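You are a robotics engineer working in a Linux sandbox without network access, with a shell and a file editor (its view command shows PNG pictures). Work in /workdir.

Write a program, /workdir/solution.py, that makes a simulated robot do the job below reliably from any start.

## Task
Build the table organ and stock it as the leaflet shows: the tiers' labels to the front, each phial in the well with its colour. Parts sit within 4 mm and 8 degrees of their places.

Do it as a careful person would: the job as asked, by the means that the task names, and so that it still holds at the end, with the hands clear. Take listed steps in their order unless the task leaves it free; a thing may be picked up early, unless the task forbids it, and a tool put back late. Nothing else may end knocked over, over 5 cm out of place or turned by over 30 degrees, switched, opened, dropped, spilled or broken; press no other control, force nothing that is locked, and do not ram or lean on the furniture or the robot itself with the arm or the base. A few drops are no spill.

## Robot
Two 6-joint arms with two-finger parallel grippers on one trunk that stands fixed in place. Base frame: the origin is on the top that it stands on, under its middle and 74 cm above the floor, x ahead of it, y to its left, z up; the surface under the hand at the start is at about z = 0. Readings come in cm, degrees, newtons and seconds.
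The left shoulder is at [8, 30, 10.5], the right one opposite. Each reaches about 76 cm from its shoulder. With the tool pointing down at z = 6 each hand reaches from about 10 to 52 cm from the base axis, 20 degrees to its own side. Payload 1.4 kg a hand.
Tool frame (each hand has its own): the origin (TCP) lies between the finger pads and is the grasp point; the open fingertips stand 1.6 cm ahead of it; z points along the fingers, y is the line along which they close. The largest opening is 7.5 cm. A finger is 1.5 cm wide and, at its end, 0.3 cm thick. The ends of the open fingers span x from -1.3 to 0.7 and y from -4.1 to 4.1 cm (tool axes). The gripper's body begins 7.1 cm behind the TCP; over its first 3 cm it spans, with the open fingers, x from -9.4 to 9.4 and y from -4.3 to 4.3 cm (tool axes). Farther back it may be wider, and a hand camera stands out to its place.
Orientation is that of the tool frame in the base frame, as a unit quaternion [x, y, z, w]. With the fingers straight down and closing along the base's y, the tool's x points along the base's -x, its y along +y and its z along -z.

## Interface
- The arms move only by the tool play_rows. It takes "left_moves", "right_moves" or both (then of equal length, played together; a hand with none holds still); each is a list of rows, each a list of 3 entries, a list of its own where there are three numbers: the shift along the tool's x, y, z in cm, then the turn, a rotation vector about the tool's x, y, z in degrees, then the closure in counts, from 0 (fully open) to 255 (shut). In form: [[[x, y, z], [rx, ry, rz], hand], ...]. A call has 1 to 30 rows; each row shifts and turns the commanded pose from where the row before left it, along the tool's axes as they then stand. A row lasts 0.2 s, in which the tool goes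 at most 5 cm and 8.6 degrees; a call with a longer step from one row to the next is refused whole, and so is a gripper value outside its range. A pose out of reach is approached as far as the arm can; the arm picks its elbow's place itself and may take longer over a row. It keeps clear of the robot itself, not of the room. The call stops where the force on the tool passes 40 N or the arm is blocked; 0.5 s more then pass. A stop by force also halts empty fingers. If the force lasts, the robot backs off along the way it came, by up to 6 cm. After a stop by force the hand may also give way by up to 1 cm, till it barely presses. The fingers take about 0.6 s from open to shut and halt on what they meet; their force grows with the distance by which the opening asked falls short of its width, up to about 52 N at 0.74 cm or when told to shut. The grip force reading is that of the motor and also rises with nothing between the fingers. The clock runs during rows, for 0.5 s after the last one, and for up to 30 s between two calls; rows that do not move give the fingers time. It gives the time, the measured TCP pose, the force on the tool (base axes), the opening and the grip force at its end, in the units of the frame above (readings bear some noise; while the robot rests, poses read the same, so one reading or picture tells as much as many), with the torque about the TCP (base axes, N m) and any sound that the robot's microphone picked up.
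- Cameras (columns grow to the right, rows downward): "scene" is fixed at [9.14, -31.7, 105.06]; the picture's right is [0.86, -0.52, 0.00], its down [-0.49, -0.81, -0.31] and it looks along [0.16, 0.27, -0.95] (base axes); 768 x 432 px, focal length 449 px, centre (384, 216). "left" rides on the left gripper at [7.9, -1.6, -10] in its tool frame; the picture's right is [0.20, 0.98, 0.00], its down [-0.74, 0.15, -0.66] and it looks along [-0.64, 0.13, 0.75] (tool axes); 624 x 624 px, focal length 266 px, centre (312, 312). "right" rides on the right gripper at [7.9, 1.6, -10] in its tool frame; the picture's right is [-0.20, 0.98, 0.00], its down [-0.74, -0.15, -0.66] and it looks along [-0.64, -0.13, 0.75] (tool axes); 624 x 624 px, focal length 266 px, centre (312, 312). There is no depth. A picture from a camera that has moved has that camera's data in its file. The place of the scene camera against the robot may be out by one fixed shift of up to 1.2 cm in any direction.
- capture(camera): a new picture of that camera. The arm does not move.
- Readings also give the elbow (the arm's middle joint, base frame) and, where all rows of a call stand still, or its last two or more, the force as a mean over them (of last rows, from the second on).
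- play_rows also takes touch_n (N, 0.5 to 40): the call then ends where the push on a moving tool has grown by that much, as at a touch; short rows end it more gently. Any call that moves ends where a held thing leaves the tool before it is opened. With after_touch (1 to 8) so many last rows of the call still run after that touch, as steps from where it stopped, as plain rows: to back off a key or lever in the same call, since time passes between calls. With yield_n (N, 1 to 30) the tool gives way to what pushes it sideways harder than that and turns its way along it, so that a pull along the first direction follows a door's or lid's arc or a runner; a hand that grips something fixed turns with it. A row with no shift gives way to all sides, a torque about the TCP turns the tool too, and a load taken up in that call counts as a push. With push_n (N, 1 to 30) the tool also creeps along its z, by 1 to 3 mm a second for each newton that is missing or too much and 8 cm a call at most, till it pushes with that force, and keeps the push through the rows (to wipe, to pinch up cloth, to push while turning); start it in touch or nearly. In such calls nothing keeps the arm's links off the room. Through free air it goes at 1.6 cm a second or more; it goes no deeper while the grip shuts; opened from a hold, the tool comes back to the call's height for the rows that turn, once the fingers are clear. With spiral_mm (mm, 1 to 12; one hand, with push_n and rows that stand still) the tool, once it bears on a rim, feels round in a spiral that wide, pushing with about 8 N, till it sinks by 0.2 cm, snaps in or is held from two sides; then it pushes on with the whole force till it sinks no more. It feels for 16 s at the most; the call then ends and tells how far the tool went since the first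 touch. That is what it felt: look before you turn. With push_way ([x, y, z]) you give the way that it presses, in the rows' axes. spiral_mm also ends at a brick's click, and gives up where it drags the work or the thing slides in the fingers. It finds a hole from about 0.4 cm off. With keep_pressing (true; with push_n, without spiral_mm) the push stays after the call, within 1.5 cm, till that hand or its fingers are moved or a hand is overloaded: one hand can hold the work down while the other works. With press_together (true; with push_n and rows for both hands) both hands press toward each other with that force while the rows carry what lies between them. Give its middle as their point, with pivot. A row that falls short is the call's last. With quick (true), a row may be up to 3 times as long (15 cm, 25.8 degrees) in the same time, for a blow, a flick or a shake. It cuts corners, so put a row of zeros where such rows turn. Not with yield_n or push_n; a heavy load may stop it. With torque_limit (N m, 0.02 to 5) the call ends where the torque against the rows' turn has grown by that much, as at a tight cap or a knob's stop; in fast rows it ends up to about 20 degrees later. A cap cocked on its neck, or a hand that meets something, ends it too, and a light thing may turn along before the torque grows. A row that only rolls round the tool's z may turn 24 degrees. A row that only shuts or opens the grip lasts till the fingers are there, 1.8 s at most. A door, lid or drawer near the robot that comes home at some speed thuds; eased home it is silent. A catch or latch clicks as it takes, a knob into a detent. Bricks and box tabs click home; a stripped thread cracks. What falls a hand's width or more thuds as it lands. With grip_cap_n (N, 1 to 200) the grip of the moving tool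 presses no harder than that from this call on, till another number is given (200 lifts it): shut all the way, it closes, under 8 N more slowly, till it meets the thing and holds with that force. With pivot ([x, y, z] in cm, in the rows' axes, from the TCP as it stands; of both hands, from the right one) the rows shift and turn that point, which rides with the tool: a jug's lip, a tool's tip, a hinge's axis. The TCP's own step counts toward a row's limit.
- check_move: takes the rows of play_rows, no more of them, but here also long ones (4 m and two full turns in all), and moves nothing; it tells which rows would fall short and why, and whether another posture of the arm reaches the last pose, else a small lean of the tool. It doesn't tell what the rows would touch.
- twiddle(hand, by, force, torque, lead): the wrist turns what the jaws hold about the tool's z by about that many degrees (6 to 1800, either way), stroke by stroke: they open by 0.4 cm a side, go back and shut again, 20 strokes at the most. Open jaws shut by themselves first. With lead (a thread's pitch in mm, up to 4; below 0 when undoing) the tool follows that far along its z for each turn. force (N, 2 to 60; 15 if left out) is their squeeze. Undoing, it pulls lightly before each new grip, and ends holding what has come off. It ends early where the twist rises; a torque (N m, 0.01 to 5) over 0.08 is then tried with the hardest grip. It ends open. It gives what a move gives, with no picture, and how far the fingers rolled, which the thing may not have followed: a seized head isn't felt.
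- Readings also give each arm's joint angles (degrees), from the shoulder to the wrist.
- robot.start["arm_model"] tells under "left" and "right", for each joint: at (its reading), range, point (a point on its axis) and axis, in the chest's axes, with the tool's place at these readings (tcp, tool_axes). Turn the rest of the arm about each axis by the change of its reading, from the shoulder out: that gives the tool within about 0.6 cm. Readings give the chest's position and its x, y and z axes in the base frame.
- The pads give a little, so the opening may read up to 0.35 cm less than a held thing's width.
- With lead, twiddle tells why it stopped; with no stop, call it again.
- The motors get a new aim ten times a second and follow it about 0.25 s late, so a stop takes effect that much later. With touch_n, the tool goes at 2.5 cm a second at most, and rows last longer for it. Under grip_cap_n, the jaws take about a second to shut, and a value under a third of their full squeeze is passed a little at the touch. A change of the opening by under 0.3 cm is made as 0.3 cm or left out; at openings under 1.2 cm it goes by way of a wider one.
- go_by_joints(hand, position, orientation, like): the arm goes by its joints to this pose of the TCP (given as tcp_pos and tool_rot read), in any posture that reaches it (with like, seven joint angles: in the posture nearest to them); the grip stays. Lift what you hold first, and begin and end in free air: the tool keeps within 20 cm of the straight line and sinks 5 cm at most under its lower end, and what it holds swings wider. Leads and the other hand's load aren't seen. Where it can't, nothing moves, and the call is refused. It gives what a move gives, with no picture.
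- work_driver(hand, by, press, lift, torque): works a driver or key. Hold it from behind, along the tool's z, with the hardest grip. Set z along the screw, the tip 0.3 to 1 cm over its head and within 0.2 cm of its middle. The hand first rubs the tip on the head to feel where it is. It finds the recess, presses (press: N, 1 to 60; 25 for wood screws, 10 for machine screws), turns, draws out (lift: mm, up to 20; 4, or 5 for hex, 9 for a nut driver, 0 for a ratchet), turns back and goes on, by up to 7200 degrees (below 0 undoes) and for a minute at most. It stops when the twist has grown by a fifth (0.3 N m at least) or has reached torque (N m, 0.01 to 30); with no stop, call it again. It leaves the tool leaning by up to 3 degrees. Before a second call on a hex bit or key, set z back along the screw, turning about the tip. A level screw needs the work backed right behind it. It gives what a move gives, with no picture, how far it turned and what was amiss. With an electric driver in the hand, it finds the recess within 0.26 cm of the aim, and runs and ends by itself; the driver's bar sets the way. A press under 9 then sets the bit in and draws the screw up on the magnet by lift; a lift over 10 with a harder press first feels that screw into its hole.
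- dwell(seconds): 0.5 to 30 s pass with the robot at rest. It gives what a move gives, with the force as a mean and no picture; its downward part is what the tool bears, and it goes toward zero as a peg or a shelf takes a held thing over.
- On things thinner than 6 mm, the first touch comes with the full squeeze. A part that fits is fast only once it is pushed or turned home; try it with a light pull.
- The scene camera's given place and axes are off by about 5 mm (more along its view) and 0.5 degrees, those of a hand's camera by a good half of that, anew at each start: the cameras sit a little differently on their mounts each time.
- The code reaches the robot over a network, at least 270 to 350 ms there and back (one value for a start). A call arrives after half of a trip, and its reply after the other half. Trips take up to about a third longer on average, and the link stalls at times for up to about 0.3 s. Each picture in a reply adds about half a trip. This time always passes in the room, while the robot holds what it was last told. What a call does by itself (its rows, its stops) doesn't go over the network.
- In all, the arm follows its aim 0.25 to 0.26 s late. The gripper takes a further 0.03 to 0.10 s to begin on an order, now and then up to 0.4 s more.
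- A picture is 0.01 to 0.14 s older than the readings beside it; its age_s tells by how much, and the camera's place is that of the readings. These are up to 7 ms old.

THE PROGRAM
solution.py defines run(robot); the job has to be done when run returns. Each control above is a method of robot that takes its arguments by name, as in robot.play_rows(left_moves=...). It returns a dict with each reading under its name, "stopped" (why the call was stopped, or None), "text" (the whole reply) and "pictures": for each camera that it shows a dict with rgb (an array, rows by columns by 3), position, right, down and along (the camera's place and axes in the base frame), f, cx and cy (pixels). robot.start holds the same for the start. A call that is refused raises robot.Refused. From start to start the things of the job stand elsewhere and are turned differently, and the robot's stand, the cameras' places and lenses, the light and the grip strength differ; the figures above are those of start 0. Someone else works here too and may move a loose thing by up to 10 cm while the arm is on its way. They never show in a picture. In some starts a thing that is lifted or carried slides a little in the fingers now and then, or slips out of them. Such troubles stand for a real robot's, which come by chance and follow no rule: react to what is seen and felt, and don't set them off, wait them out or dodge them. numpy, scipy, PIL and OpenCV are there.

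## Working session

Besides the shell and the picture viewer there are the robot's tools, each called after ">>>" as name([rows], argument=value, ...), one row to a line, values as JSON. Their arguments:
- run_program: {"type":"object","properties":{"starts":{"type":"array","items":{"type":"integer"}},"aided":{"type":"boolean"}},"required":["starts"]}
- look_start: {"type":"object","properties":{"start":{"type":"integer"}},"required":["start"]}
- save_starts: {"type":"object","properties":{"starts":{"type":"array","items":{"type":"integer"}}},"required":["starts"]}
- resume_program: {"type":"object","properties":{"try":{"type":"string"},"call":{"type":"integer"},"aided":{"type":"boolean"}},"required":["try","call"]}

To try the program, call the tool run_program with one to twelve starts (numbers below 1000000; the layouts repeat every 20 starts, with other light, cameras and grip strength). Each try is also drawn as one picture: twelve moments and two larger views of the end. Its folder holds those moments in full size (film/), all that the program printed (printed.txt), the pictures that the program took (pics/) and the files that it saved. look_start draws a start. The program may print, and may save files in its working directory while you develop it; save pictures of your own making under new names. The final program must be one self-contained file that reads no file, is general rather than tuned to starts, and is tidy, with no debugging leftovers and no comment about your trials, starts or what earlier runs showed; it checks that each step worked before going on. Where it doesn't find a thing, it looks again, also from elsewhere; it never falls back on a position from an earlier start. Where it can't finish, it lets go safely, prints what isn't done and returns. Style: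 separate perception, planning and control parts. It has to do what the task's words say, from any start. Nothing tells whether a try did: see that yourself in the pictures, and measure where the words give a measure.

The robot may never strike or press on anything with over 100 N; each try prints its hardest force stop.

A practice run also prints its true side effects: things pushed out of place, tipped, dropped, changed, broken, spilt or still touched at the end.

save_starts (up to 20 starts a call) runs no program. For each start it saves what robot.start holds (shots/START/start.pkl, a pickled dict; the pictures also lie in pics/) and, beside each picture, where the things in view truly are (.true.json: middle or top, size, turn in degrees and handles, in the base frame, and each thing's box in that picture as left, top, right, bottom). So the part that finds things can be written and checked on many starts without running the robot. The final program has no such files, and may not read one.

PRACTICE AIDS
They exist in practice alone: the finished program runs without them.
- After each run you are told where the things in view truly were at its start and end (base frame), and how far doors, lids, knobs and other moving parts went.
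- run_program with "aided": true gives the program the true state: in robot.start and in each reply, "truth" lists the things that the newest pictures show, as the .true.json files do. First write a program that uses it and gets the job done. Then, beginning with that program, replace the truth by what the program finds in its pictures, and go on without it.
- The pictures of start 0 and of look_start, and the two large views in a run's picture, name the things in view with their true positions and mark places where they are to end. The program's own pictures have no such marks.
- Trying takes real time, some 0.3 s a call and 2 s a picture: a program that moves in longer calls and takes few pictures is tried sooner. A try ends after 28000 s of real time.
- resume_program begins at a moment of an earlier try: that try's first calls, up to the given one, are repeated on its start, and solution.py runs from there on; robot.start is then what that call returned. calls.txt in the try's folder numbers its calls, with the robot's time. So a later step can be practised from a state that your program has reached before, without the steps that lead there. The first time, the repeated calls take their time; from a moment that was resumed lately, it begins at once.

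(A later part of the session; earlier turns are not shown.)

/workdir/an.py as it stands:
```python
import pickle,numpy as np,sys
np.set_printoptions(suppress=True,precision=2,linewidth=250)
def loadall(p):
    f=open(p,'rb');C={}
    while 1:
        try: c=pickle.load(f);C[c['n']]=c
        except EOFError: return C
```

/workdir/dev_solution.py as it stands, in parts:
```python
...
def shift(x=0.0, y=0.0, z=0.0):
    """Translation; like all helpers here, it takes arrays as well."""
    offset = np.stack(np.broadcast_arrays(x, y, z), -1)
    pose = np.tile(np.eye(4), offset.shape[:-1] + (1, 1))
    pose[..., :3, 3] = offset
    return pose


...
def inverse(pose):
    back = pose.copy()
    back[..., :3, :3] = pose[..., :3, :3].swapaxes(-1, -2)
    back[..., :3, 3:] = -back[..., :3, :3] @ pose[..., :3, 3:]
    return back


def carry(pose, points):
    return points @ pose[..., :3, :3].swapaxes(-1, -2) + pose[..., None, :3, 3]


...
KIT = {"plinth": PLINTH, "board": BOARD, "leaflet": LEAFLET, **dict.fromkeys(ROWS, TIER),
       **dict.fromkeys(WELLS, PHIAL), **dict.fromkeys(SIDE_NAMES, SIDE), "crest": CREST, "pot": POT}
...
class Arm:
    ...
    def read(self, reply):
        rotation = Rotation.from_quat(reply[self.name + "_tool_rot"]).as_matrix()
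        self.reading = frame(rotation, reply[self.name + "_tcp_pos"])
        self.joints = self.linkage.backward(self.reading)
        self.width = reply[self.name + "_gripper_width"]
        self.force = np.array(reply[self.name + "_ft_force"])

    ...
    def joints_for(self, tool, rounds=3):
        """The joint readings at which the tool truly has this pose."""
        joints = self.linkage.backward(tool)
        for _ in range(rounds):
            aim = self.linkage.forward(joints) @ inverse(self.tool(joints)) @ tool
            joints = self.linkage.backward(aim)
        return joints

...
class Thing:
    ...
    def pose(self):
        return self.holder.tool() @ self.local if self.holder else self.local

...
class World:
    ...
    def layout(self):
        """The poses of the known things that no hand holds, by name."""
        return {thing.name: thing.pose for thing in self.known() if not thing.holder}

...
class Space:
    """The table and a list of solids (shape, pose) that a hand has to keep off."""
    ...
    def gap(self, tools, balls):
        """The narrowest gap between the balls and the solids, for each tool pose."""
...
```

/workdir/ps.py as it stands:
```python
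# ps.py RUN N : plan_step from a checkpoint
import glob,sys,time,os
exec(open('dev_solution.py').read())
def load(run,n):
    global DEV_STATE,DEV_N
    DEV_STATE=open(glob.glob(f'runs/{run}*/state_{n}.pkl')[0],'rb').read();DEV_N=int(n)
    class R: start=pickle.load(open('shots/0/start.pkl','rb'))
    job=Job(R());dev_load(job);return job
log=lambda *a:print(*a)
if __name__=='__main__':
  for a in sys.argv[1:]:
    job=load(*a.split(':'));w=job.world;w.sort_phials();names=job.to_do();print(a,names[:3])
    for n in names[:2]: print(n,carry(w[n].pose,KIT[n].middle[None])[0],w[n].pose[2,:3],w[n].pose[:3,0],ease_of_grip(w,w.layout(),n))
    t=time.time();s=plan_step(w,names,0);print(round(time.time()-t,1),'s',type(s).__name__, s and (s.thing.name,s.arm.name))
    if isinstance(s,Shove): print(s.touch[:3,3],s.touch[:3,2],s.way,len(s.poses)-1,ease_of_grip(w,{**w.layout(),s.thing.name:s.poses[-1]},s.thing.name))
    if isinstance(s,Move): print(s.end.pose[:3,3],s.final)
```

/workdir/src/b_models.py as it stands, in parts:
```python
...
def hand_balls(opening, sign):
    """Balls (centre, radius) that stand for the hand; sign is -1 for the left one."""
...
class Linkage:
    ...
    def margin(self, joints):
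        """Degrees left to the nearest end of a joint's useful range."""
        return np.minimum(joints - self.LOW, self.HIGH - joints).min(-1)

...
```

View /workdir/v/a.png

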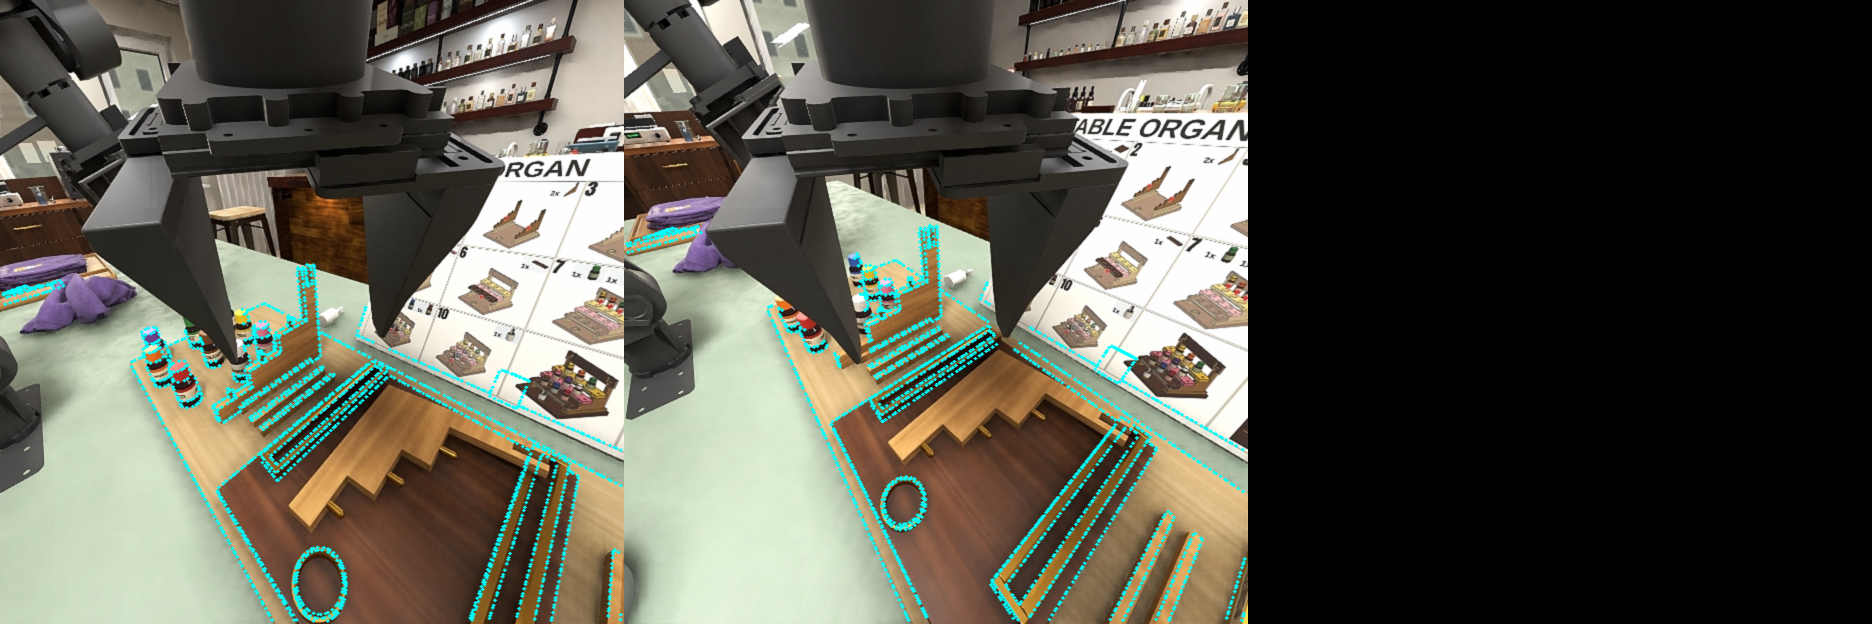

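```bash
cd /workdir && export OMP_NUM_THREADS=1 && ls runs/030_start43/state* runs/030_start62/state* runs/030_start40/state* | tr '\n' ' '; grep -E "look" runs/030_start43/log.txt | awk '$1>100' | cut -c1-120 | head -50; python ov.py 030_start43 1 3 180:0,0,624,624 182:0,0,624,624 144:0,0,624,624 2>&1 | tail -1
```

```text
runs/030_start40/state_104.pkl runs/030_start40/state_116.pkl runs/030_start40/state_128.pkl runs/030_start40/state_160.pkl runs/030_start40/state_174.pkl runs/030_start40/state_187.pkl runs/030_start40/state_200.pkl runs/030_start40/state_21.pkl runs/030_start40/state_227.pkl runs/030_start40/state_264.pkl runs/030_start40/state_52.pkl runs/030_start40/state_82.pkl runs/030_start43/state_136.pkl runs/030_start43/state_158.pkl runs/030_start43/state_170.pkl runs/030_start43/state_172.pkl runs/030_start43/state_174.pkl runs/030_start43/state_176.pkl runs/030_start43/state_178.pkl runs/030_start43/state_180.pkl runs/030_start43/state_182.pkl runs/030_start43/state_184.pkl runs/030_start43/state_21.pkl runs/030_start43/state_54.pkl runs/030_start43/state_86.pkl runs/030_start62/state_111.pkl runs/030_start62/state_113.pkl runs/030_start62/state_115.pkl runs/030_start62/state_117.pkl runs/030_start62/state_119.pkl runs/030_start62/state_121.pkl runs/030_start62/state_124.pkl runs/030_start62/state_127.pkl runs/030_start62/state_21.pkl runs/030_start62/state_52.pkl runs/030_start62/state_85.pkl 101   look r [-0.01 -0.01 -0.02] [-0.03  0.02  0.  ] 8 cres:64/206
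108   look r [ 0.03 -0.03  0.01] [-0.05 -0.04  0.09] 11 
110   look r [-0.02  0.07  0.01] [ 0.05 -0.01 -0.  ] 8 
112   look r [ 0.03 -0.04 -0.  ] [ 0.04 -0.04 -0.05] 8 
114   look r [ 0.01  0.03 -0.02] [ 0.01  0.06 -0.07] 8 
116   look r [ 0.02  0.05 -0.  ] [0.09 0.06 0.  ] 8 
118   look r [-0.04 -0.02  0.03] [-0.01  0.04  0.18] 8 
121   look l [-0.17 -0.06  0.06] [-0.21 -0.33 -0.08] 9 
124   look r [-0.08 -0.04  0.04] [-0.15 -0.38  0.14] 17 
126   look r [ 0.02  0.02 -0.13] [-0.05  0.25 -0.03] 4 boar:43/100
128   look r [-0.04 -0.03  0.11] [ 0.   -0.05 -0.2 ] 7 
130   look r [ 0.02  0.05 -0.04] [-0.1   0.09 -0.13] 8 
133   look l [-0.01  0.02  0.06] [ 0.08 -0.13  0.08] 12 
136   look r [-0.    0.02  0.09] [-0.12 -0.16  0.03] 4 boar:38/137
138   look r [-0.04 -0.09 -0.02] [ 0.29 -0.21  0.15] 8 
140   look r [-0.03  0.05  0.02] [ 0.03 -0.04 -0.05] 8 
147   look r [ 0.01 -0.   -0.04] [ 0.01 -0.02 -0.02] 7 leaf:30/50
151   look r [-0.    0.01  0.03] [-0.04  0.    0.03] 7 cres:63/204 leaf:7/97
156   look r [-0.04  0.02  0.02] [-0.04  0.15 -0.18] 6 leaf:33/121
158   look r [-0.02 -0.03  0.03] [-0.18  0.07 -0.02] 6 leaf:35/108
160   look r [-0.03  0.02  0.15] [ 0.36 -0.14  0.13] 5 cres:42/223
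168   look r [ 0.03  0.01 -0.04] [-0.17  0.02 -0.08] 7 leaf:44/102
170   look r [ 0.05  0.04 -0.01] [ 0.11 -0.04  0.35] 7 leaf:48/137
172   look r [-0.07  0.03 -0.01] [-0.02  0.27 -0.26] 8 leaf:54/92
174   look r [-0.02  0.06  0.05] [ 0.12 -0.14 -0.01] 11 leaf:50/126
176   look r [ 0.06 -0.1  -0.08] [-0.18 -0.02 -0.11] 7 leaf:32/136
178   look r [0.01 0.1  0.01] [ 0.34 -0.06 -0.09] 3 leaf:42/134
180   look r [ 0.02  0.01 -0.03] [-0.17  0.06  0.22] 5 leaf:52/139
182   look r [ 0.04 -0.05  0.03] [-0.07 -0.17 -0.14] 6 leaf:38/96
184   look r [ 0.01 -0.02 -0.01] [-0.05 -0.03  0.09] 6 leaf:33/118
KeyError: 144
```

```bash
cd /workdir && export OMP_NUM_THREADS=1 && python ov.py 030_start43 1 3 108:0,0,624,624 110:0,0,624,624 140:0,0,624,624 147:0,0,624,624 151:0,0,624,624 180:0,0,624,624; awk '$1>=100 && $1<=160' runs/030_start43/log.txt | grep -v " look " | cut -c1-150
```

```text
101   in hand [-0.06  0.01 -0.05] [-0.5   0.28  0.12] 0.71
102 DROP crest 12 27 [ 37.43 -23.23  25.35]
103   SOUND heard: thud
104 TROUBLE dropped on purpose
106 MISSING ['crest']
108 MISSING ['crest']
110   search crest none 1 0.81 FLOATS 0.55 [ 58.98 -43.16  11.78] 72 1.0
110 MISSING ['crest']
112   search crest none 1 0.84 FLOATS 0.57 [ 57.68 -44.57  15.61] -97 0.98
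112 MISSING ['crest']
114   search crest none 1 0.76 FLOATS 0.48 [ 60.83 -43.87  15.17] 70 0.97
114 MISSING ['crest']
116   search crest none 1 0.79 FLOATS 0.51 [ 63.03 -43.94  10.85] -111 0.84
116 MISSING ['crest']
118   search crest none 1 0.81 FLOATS 0.59 [ 58.46 -50.82  13.67] 169 0.09
118 MISSING ['crest']
121   search crest none 1 0.8 FLOATS 0.54 [ 58.8  -50.42  11.21] 132 0.02
121 MISSING ['crest']
124   search crest none 1 0.77 FLOATS 0.56 [ 55.61 -50.28  14.65] 50 0.98
124 MISSING ['crest']
126   search crest none 1 0.76 FLOATS 0.51 [ 60.53 -51.48  12.2 ] -114 0.98
126 MISSING ['crest']
128   search crest none 1 0.7 FLOATS 0.46 [ 60.73 -50.41  11.17] 71 0.96
128 MISSING ['crest']
130   search crest none 1 0.76 FLOATS 0.48 [ 57.5  -51.55  10.77] -109 0.92
130 MISSING ['crest']
133   search crest none 1 0.85 FLOATS 0.59 [ 11.56 -58.82  10.79] 169 0.76
133 MISSING ['crest']
136   search crest FOUND 1 1.04  0.73 [ 42.05 -28.47   1.66] 177 -0.18
136 MOVE crest right 4.3 [ 20.3  -61.48   0.67] tilt 90 t=351 rss=463
147   before grip [-0.01  0.01 -0.02]
148   width 4.3 4.3
151   in hand [ 0.03 -0.01  0.05] [ 0.4  -0.09  0.24] 4.3
152   STOP stopped in row 9 (right hand): the held thing left the tool; the commanded pose is now the measured one
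152   SOUND heard: thud
153 TROUBLE the crest slipped out of the hand
154 MISSING ['crest']
156 MISSING ['crest']
158   search crest FOUND 1 1.12  0.83 [ 44.13 -30.82   1.34] 127 0.03
158 MOVE SHOVE crest right [ 47.56 -38.89   2.49] [ 0.03 -0.06 -1.  ] [-0.98 -0.19  0.  ] 2
```

View /workdir/v/a.png

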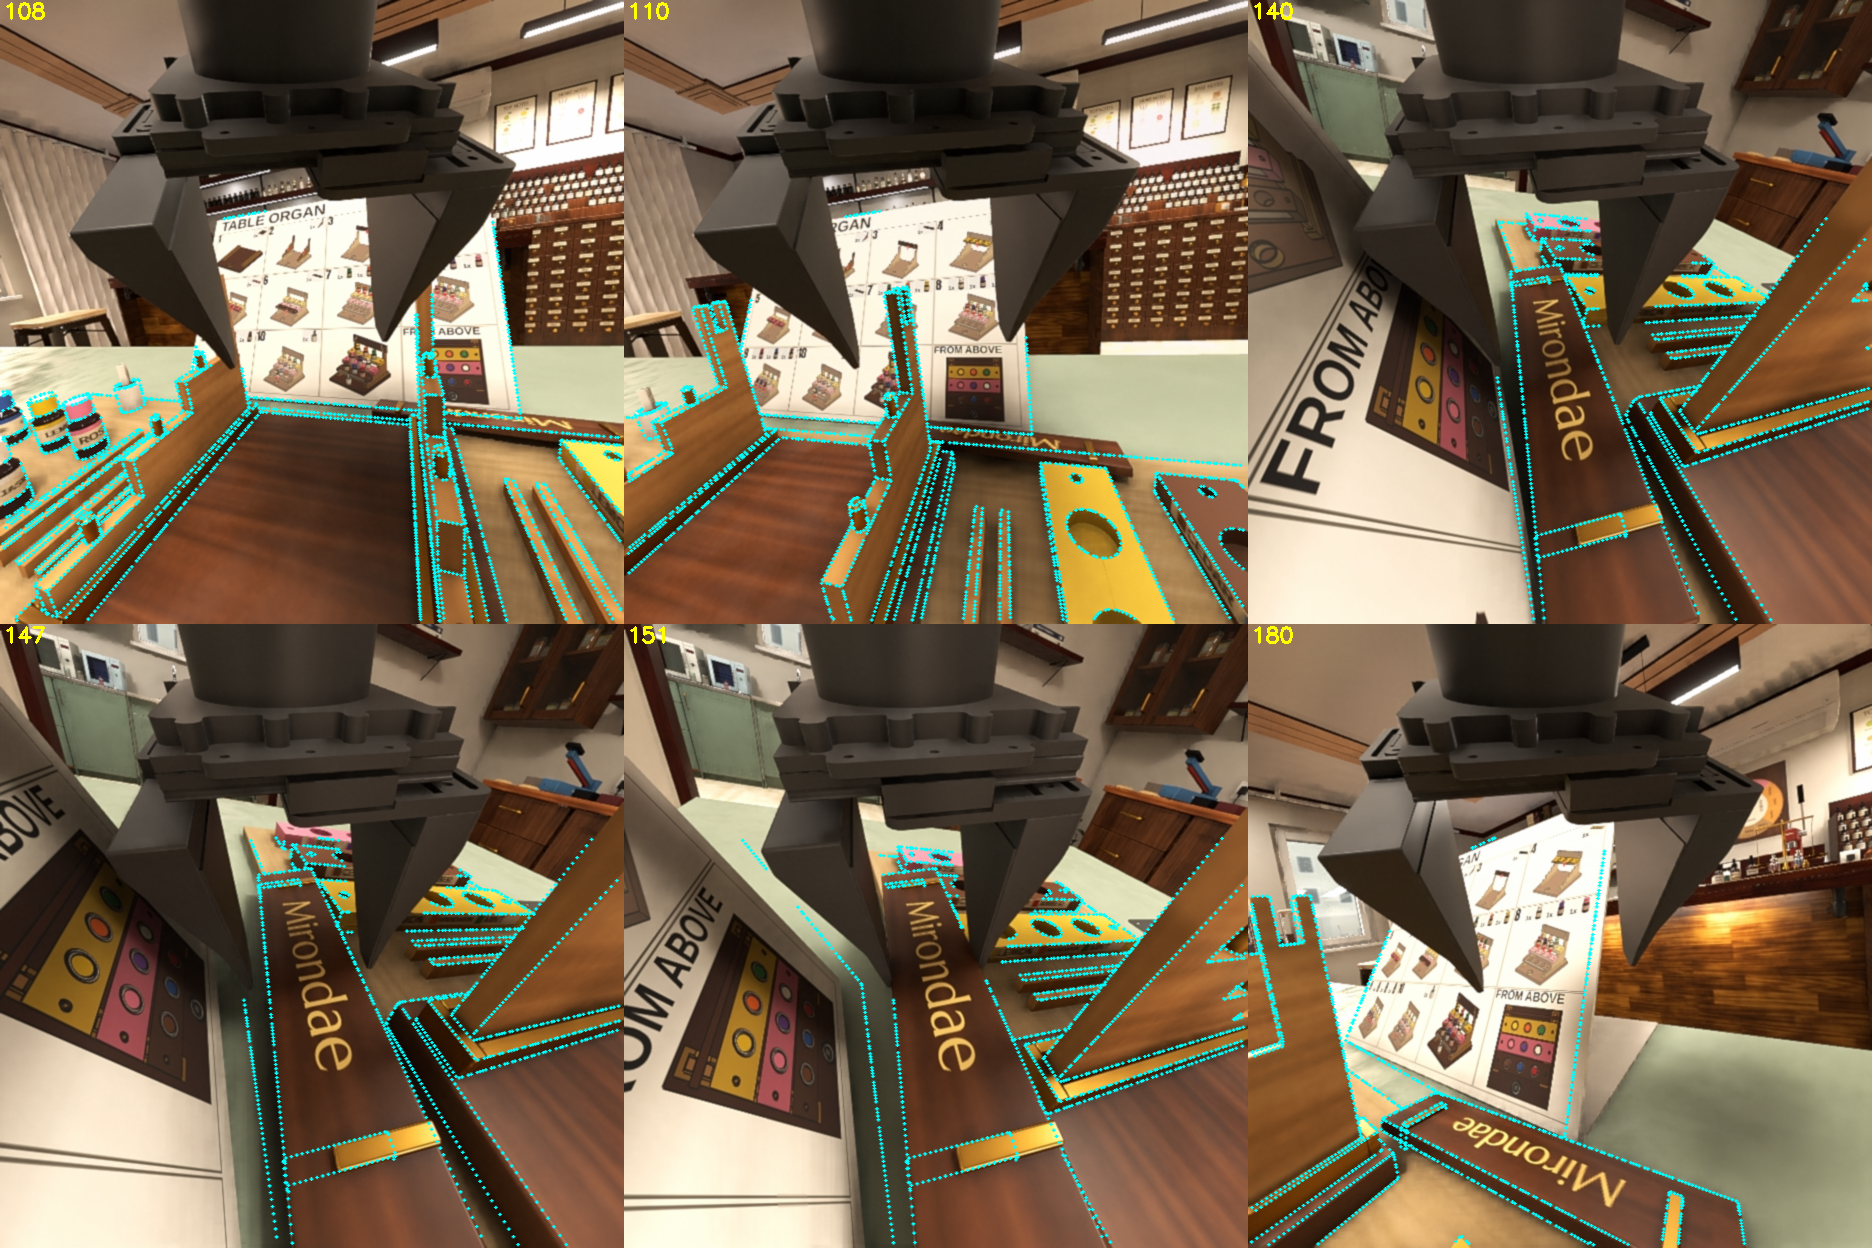

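```bash
cd /workdir && export OMP_NUM_THREADS=1 && cat > /tmp/d4.py <<'E'
import sys;a=sys.argv[1];sys.argv=['x'];sys.path.insert(0,'/workdir')
exec(open('ps.py').read())
job=load(*a.split(':'));w=job.world;thing=w['crest'];layout=w.layout();shape=thing.shape
print(thing.pose,carry(thing.pose,shape.corners)[:,2].min(), layout['leaflet'][:3,3],layout['board'][:3,3])
arm=w.arms[1];rows=[]
for g in shape.grips:
  if g.width<4: continue
  for tw in shape.twins:
    at=thing.pose@tw@g.pose
    if at[2,2]>0: continue
    stops=np.array([at,at@shift(*g.away),shift(z=3)@at]);j=arm.joints_for(stops,1);m=arm.linkage.margin(j).min()
    if m<1: continue
    balls=hand_balls(g.opening,1);gs={}
    for n,p in layout.items():
        if n!='crest': gs[n]=Space([(KIT[n],p)]).gap(stops,balls).min()
    t=Space([]).gap(stops,balls).min()
    gs={k:v for k,v in gs.items() if v<t-1e-3};gs['table']=t
    rows.append((min(gs.values()),(inverse(tw)@inverse(thing.pose)@at@[0,0,1.55,1])[:3],at[:3,2],round(m),{k:round(float(v),2) for k,v in gs.items()}))
for r in sorted(rows,key=lambda r:-r[0])[:10]: print(*r[1:])
E
python /tmp/d4.py 030_start43:182; python /tmp/d4.py 030_start62:119; python ov.py 030_start62 1 3 111:0,0,624,624 119:0,0,624,624 121:0,0,624,624
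```

```text
[[ -0.23   0.14  -0.96  45.59]
 [  0.02  -0.99  -0.15 -30.6 ]
 [ -0.97  -0.06   0.22   0.95]
 [  0.     0.     0.     1.  ]] -0.2758295624509638 [ 45.51 -10.94   0.29] [ 27.87 -13.92   1.18]
[ 0.05 -3.    2.2 ] [-0.14 -0.4  -0.91] 2 {'leaflet': -0.56, 'right side': -0.09, 'table': 0.56}
[ 0.3 -3.   2.2] [-0.14 -0.4  -0.91] 2 {'leaflet': -0.63, 'right side': -0.21, 'table': 0.32}
[ 0.8 -3.   2.2] [-0.14 -0.4  -0.91] 4 {'leaflet': -0.77, 'right side': -0.44, 'table': -0.17}
[ 0.05 -0.    2.2 ] [-0.14 -0.4  -0.91] 4 {'leaflet': -0.94, 'table': 0.39}
[ 0.3 -0.   2.2] [-0.14 -0.4  -0.91] 5 {'leaflet': -1.01, 'table': 0.15}
[ 0.05 -3.    2.2 ] [-0.2  -0.15 -0.97] 2 {'leaflet': -1.06, 'table': 0.76}
[ 0.3 -3.   2.2] [-0.2  -0.15 -0.97] 2 {'leaflet': -1.13, 'table': 0.51}
[ 0.05 -0.    2.2 ] [-0.08 -0.62 -0.78] 4 {'leaflet': -0.9, 'right side': -1.13, 'table': 0.21}
[ 0.8 -0.   2.2] [-0.14 -0.4  -0.91] 6 {'leaflet': -1.15, 'table': -0.34}
[ 0.3 -0.   2.2] [-0.08 -0.62 -0.78] 4 {'leaflet': -0.97, 'right side': -1.22, 'table': -0.03}
[[ -0.25  -0.01   0.97  47.95]
 [ -0.     1.     0.01 -18.03]
 [ -0.97   0.    -0.25   1.73]
 [  0.     0.     0.     1.  ]] -0.035678890508670236 [ 53.58 -14.46   0.36] [ 34.26 -13.44   1.2 ]
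```

View /workdir/v/a.png

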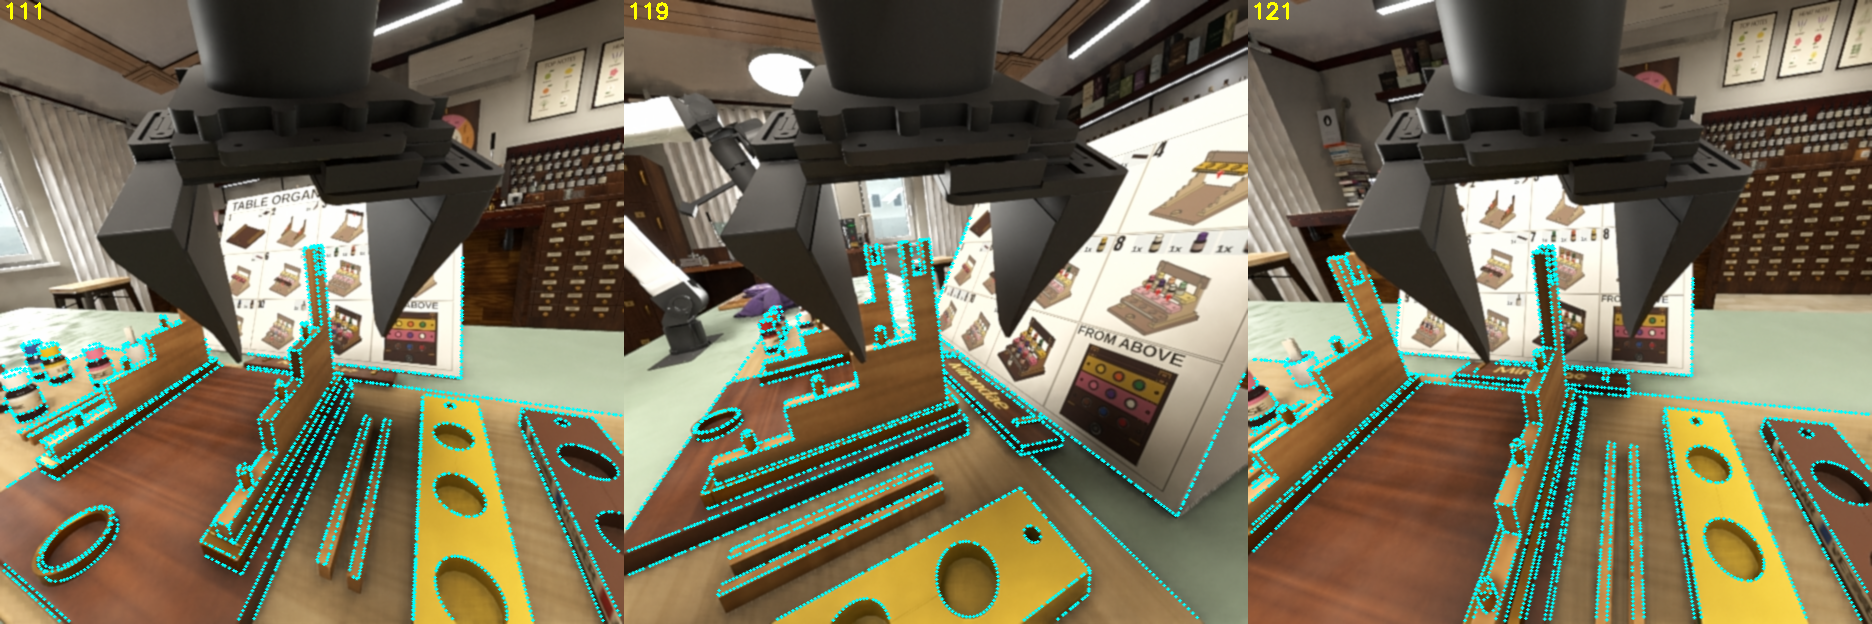

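```bash
cd /workdir && export OMP_NUM_THREADS=1 && awk '$1>=96 && $1<=230' runs/030_start40/log.txt | grep -vE "hover|entry|entered|MISSING|before grip|width" | cut -c1-140 | head -75; python ov.py 030_start40 1 3 104 106 116 128 174 200
```

```text
 96   look r [-0.02  0.   -0.02] [ 0.    0.07 -0.02] 8 cres:72/186
 96   in hand [0.07 0.04 0.02] [-0.24  0.04  0.24] 0.72
 97   STOP stopped in row 7 (right hand): the held thing left the tool; the commanded pose is now the measured one
 98 TROUBLE the crest slipped out of the hand
102   look r [-0.01  0.01  0.02] [ 0.2  -0.02 -0.13] 7 
104   look r [ 0.05 -0.01 -0.02] [-0.13 -0.11 -0.13] 8 
104   search crest FOUND 1 1.11  0.8 [ 37.03 -21.16   2.55] 74 0.07
104 MOVE SHOVE crest right [ 47.76 -21.7    4.22] [ 0.23  0.4  -0.89] [-1. -0.  0.] 12
106   look r [-0.03  0.01  0.07] [ 0.11 -0.22  0.47] 6 righ:40/198
114   look r [ 0.04  0.01 -0.03] [ 0.1   0.04 -0.35] 8 
116   look r [-0.05  0.02  0.01] [-0.01  0.07  0.27] 7 
116   search crest FOUND 1 0.98  0.68 [ 32.49 -21.46   3.11] -123 -0.13
116 MOVE SHOVE crest right [ 42.99 -21.71   3.8 ] [ 0.22  0.08 -0.97] [-1.    0.01  0.  ] 2
117   refit right side 0.49 0.71 [-0.86  0.04  0.55 -0.29  4.06 -0.05]
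118   look r [-0.01 -0.13 -0.01] [-0.21 -0.11 -0.01] 7 righ:49/384
126   look r [ 0.02  0.1  -0.02] [ 0.16  0.08 -0.25] 8 
128   look r [-0.01 -0.03  0.01] [-0.05 -0.06  0.11] 10 
128   search crest FOUND 1 0.96  0.64 [ 32.62 -21.43   2.98] 86 -0.08
128 MOVE right side right 0.94 final tilt 35 t=289 rss=439
130   look r [-0.02  0.03  0.05] [ 0.15 -0.14  0.3 ] 9 
132   look r [-0.06 -0.02 -0.05] [-0.13  0.22 -0.01] 9 
134   look r [ 0.01 -0.01 -0.01] [ 0.02  0.05 -0.02] 9 
139   look r [-0.01 -0.01  0.04] [ 0.01 -0.04  0.05] 9 
143   look r [-0.   -0.02 -0.01] [-0.04  0.04 -0.13] 9 righ:74/230
143   in hand [0.06 0.02 0.  ] [-0.06 -0.1   0.09] 0.93
145   look r [ 0.02 -0.03 -0.02] [-0.05 -0.01 -0.15] 9 righ:74/230
147   look r [0.   0.01 0.03] [ 0.11 -0.03  0.1 ] 9 righ:75/230
151     push False [ 0.13 -0.03  0.01] [-2.3 -0.6 -1.6]
152     push False [0.09 0.03 0.08] [-0.4 -0.1 -0.2]
155   look r [-0.02 -0.02 -0.01] [-0.04  0.1  -0.08] 9 righ:75/221
157   look r [ 0.   -0.02  0.01] [-0.02  0.02  0.03] 9 righ:74/174
157   down [ 0.06 -0.02 -0.01  0.06 -0.01  0.04] [-0.34 -0.17  0.  ] [ 0.4 -0.5  0.5]
160   look r [0.04 0.01 0.01] [ 0.04 -0.14 -0.08] 9 
160   placed [ 0.07 -0.02  0.03] [ 0.13 -0.01  0.07]
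160 MOVE SHOVE crest right [ 23.87 -18.68   5.13] [ 0.01 -0.02 -1.  ] [ 0. -1.  0.] 2
162   look r [ 0.01  0.03 -0.06] [ 0.17 -0.03  0.03] 6 
170   look r [-0.06  0.01  0.03] [0.   0.08 0.24] 8 
172   look r [0.02 0.   0.01] [-0.01  0.01 -0.21] 10 
172   search crest none 1 0.8 FLOATS 0.49 [ 54.9  -45.03  13.45] 81 0.99
174   look r [-0.01  0.04  0.  ] [ 0.  -0.1 -0. ] 9 pot:52/13
174   search crest FOUND 1 1.01  0.71 [ 32.65 -21.35   2.76] -100 -0.03
174 MOVE SHOVE crest right [ 43.42 -21.46   4.12] [ 0.36  0.31 -0.88] [-1.   -0.03  0.  ] 10
176   look r [ 0.01 -0.01 -0.01] [ 0.01 -0.01  0.12] 7 
185   look r [0.04 0.02 0.  ] [-0.08 -0.04 -0.31] 7 
187   look r [-0.01  0.    0.  ] [-0.02  0.09 -0.  ] 7 
187   search crest FOUND 1 1.07  0.74 [ 22.8  -22.35   1.7 ] -7 0.02
187 MOVE SHOVE crest right [ 14.57 -26.22   2.45] [-0.22 -0.01 -0.98] [-0.11  0.99  0.  ] 2
189   look r [0.03 0.   0.03] [ 0.12 -0.13  0.14] 5 
198   look r [-0.01 -0.01 -0.02] [-0.11  0.07 -0.19] 8 
200   look r [ 0.   -0.04 -0.  ] [0.01 0.01 0.36] 8 
200   search crest FOUND 1 1.1  0.81 [ 22.71 -22.27   2.3 ] -5 -0.03
200 MOVE head tier right 4.55 [ 35.59 -29.54   1.13] tilt 10 t=457 rss=439
202   look r [ 0.03  0.03 -0.  ] [ 0.06 -0.04  0.01] 8 
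204   look r [-0.04 -0.01  0.01] [-0.01  0.07 -0.06] 8 
206   look r [-0.01 -0.    0.  ] [-0.04 -0.02 -0.  ] 8 
209   look r [ 0.01 -0.01  0.01] [-0.02 -0.01 -0.08] 8 
213   look r [ 0.01 -0.   -0.03] [-0.06 -0.01 -0.19] 8 head:75/314
213   in hand [-0.03  0.   -0.11] [ 0.05  0.1  -0.06] 4.52
215   look r [ 0.01  0.01 -0.01] [0.04 0.   0.07] 8 head:76/315
217   look r [-0.04  0.02 -0.  ] [0.03 0.13 0.03] 8 head:76/314
224   look r [ 0.02 -0.03 -0.01] [-0.11 -0.1  -0.12] 8 head:76/314
224   down [ 0.01  0.02  0.04  0.01 -0.    0.03] [ 0.02  0.06 -0.07] [0.5 0.3 0.4]
227   look r [0.02 0.   0.02] [ 0.04 -0.08 -0.06] 8 
227 MOVE crest right 4.3 final tilt 90 t=501 rss=439
229   look r [-0.02 -0.03 -0.01] [ 0.01 -0.03  0.31] 12 
```

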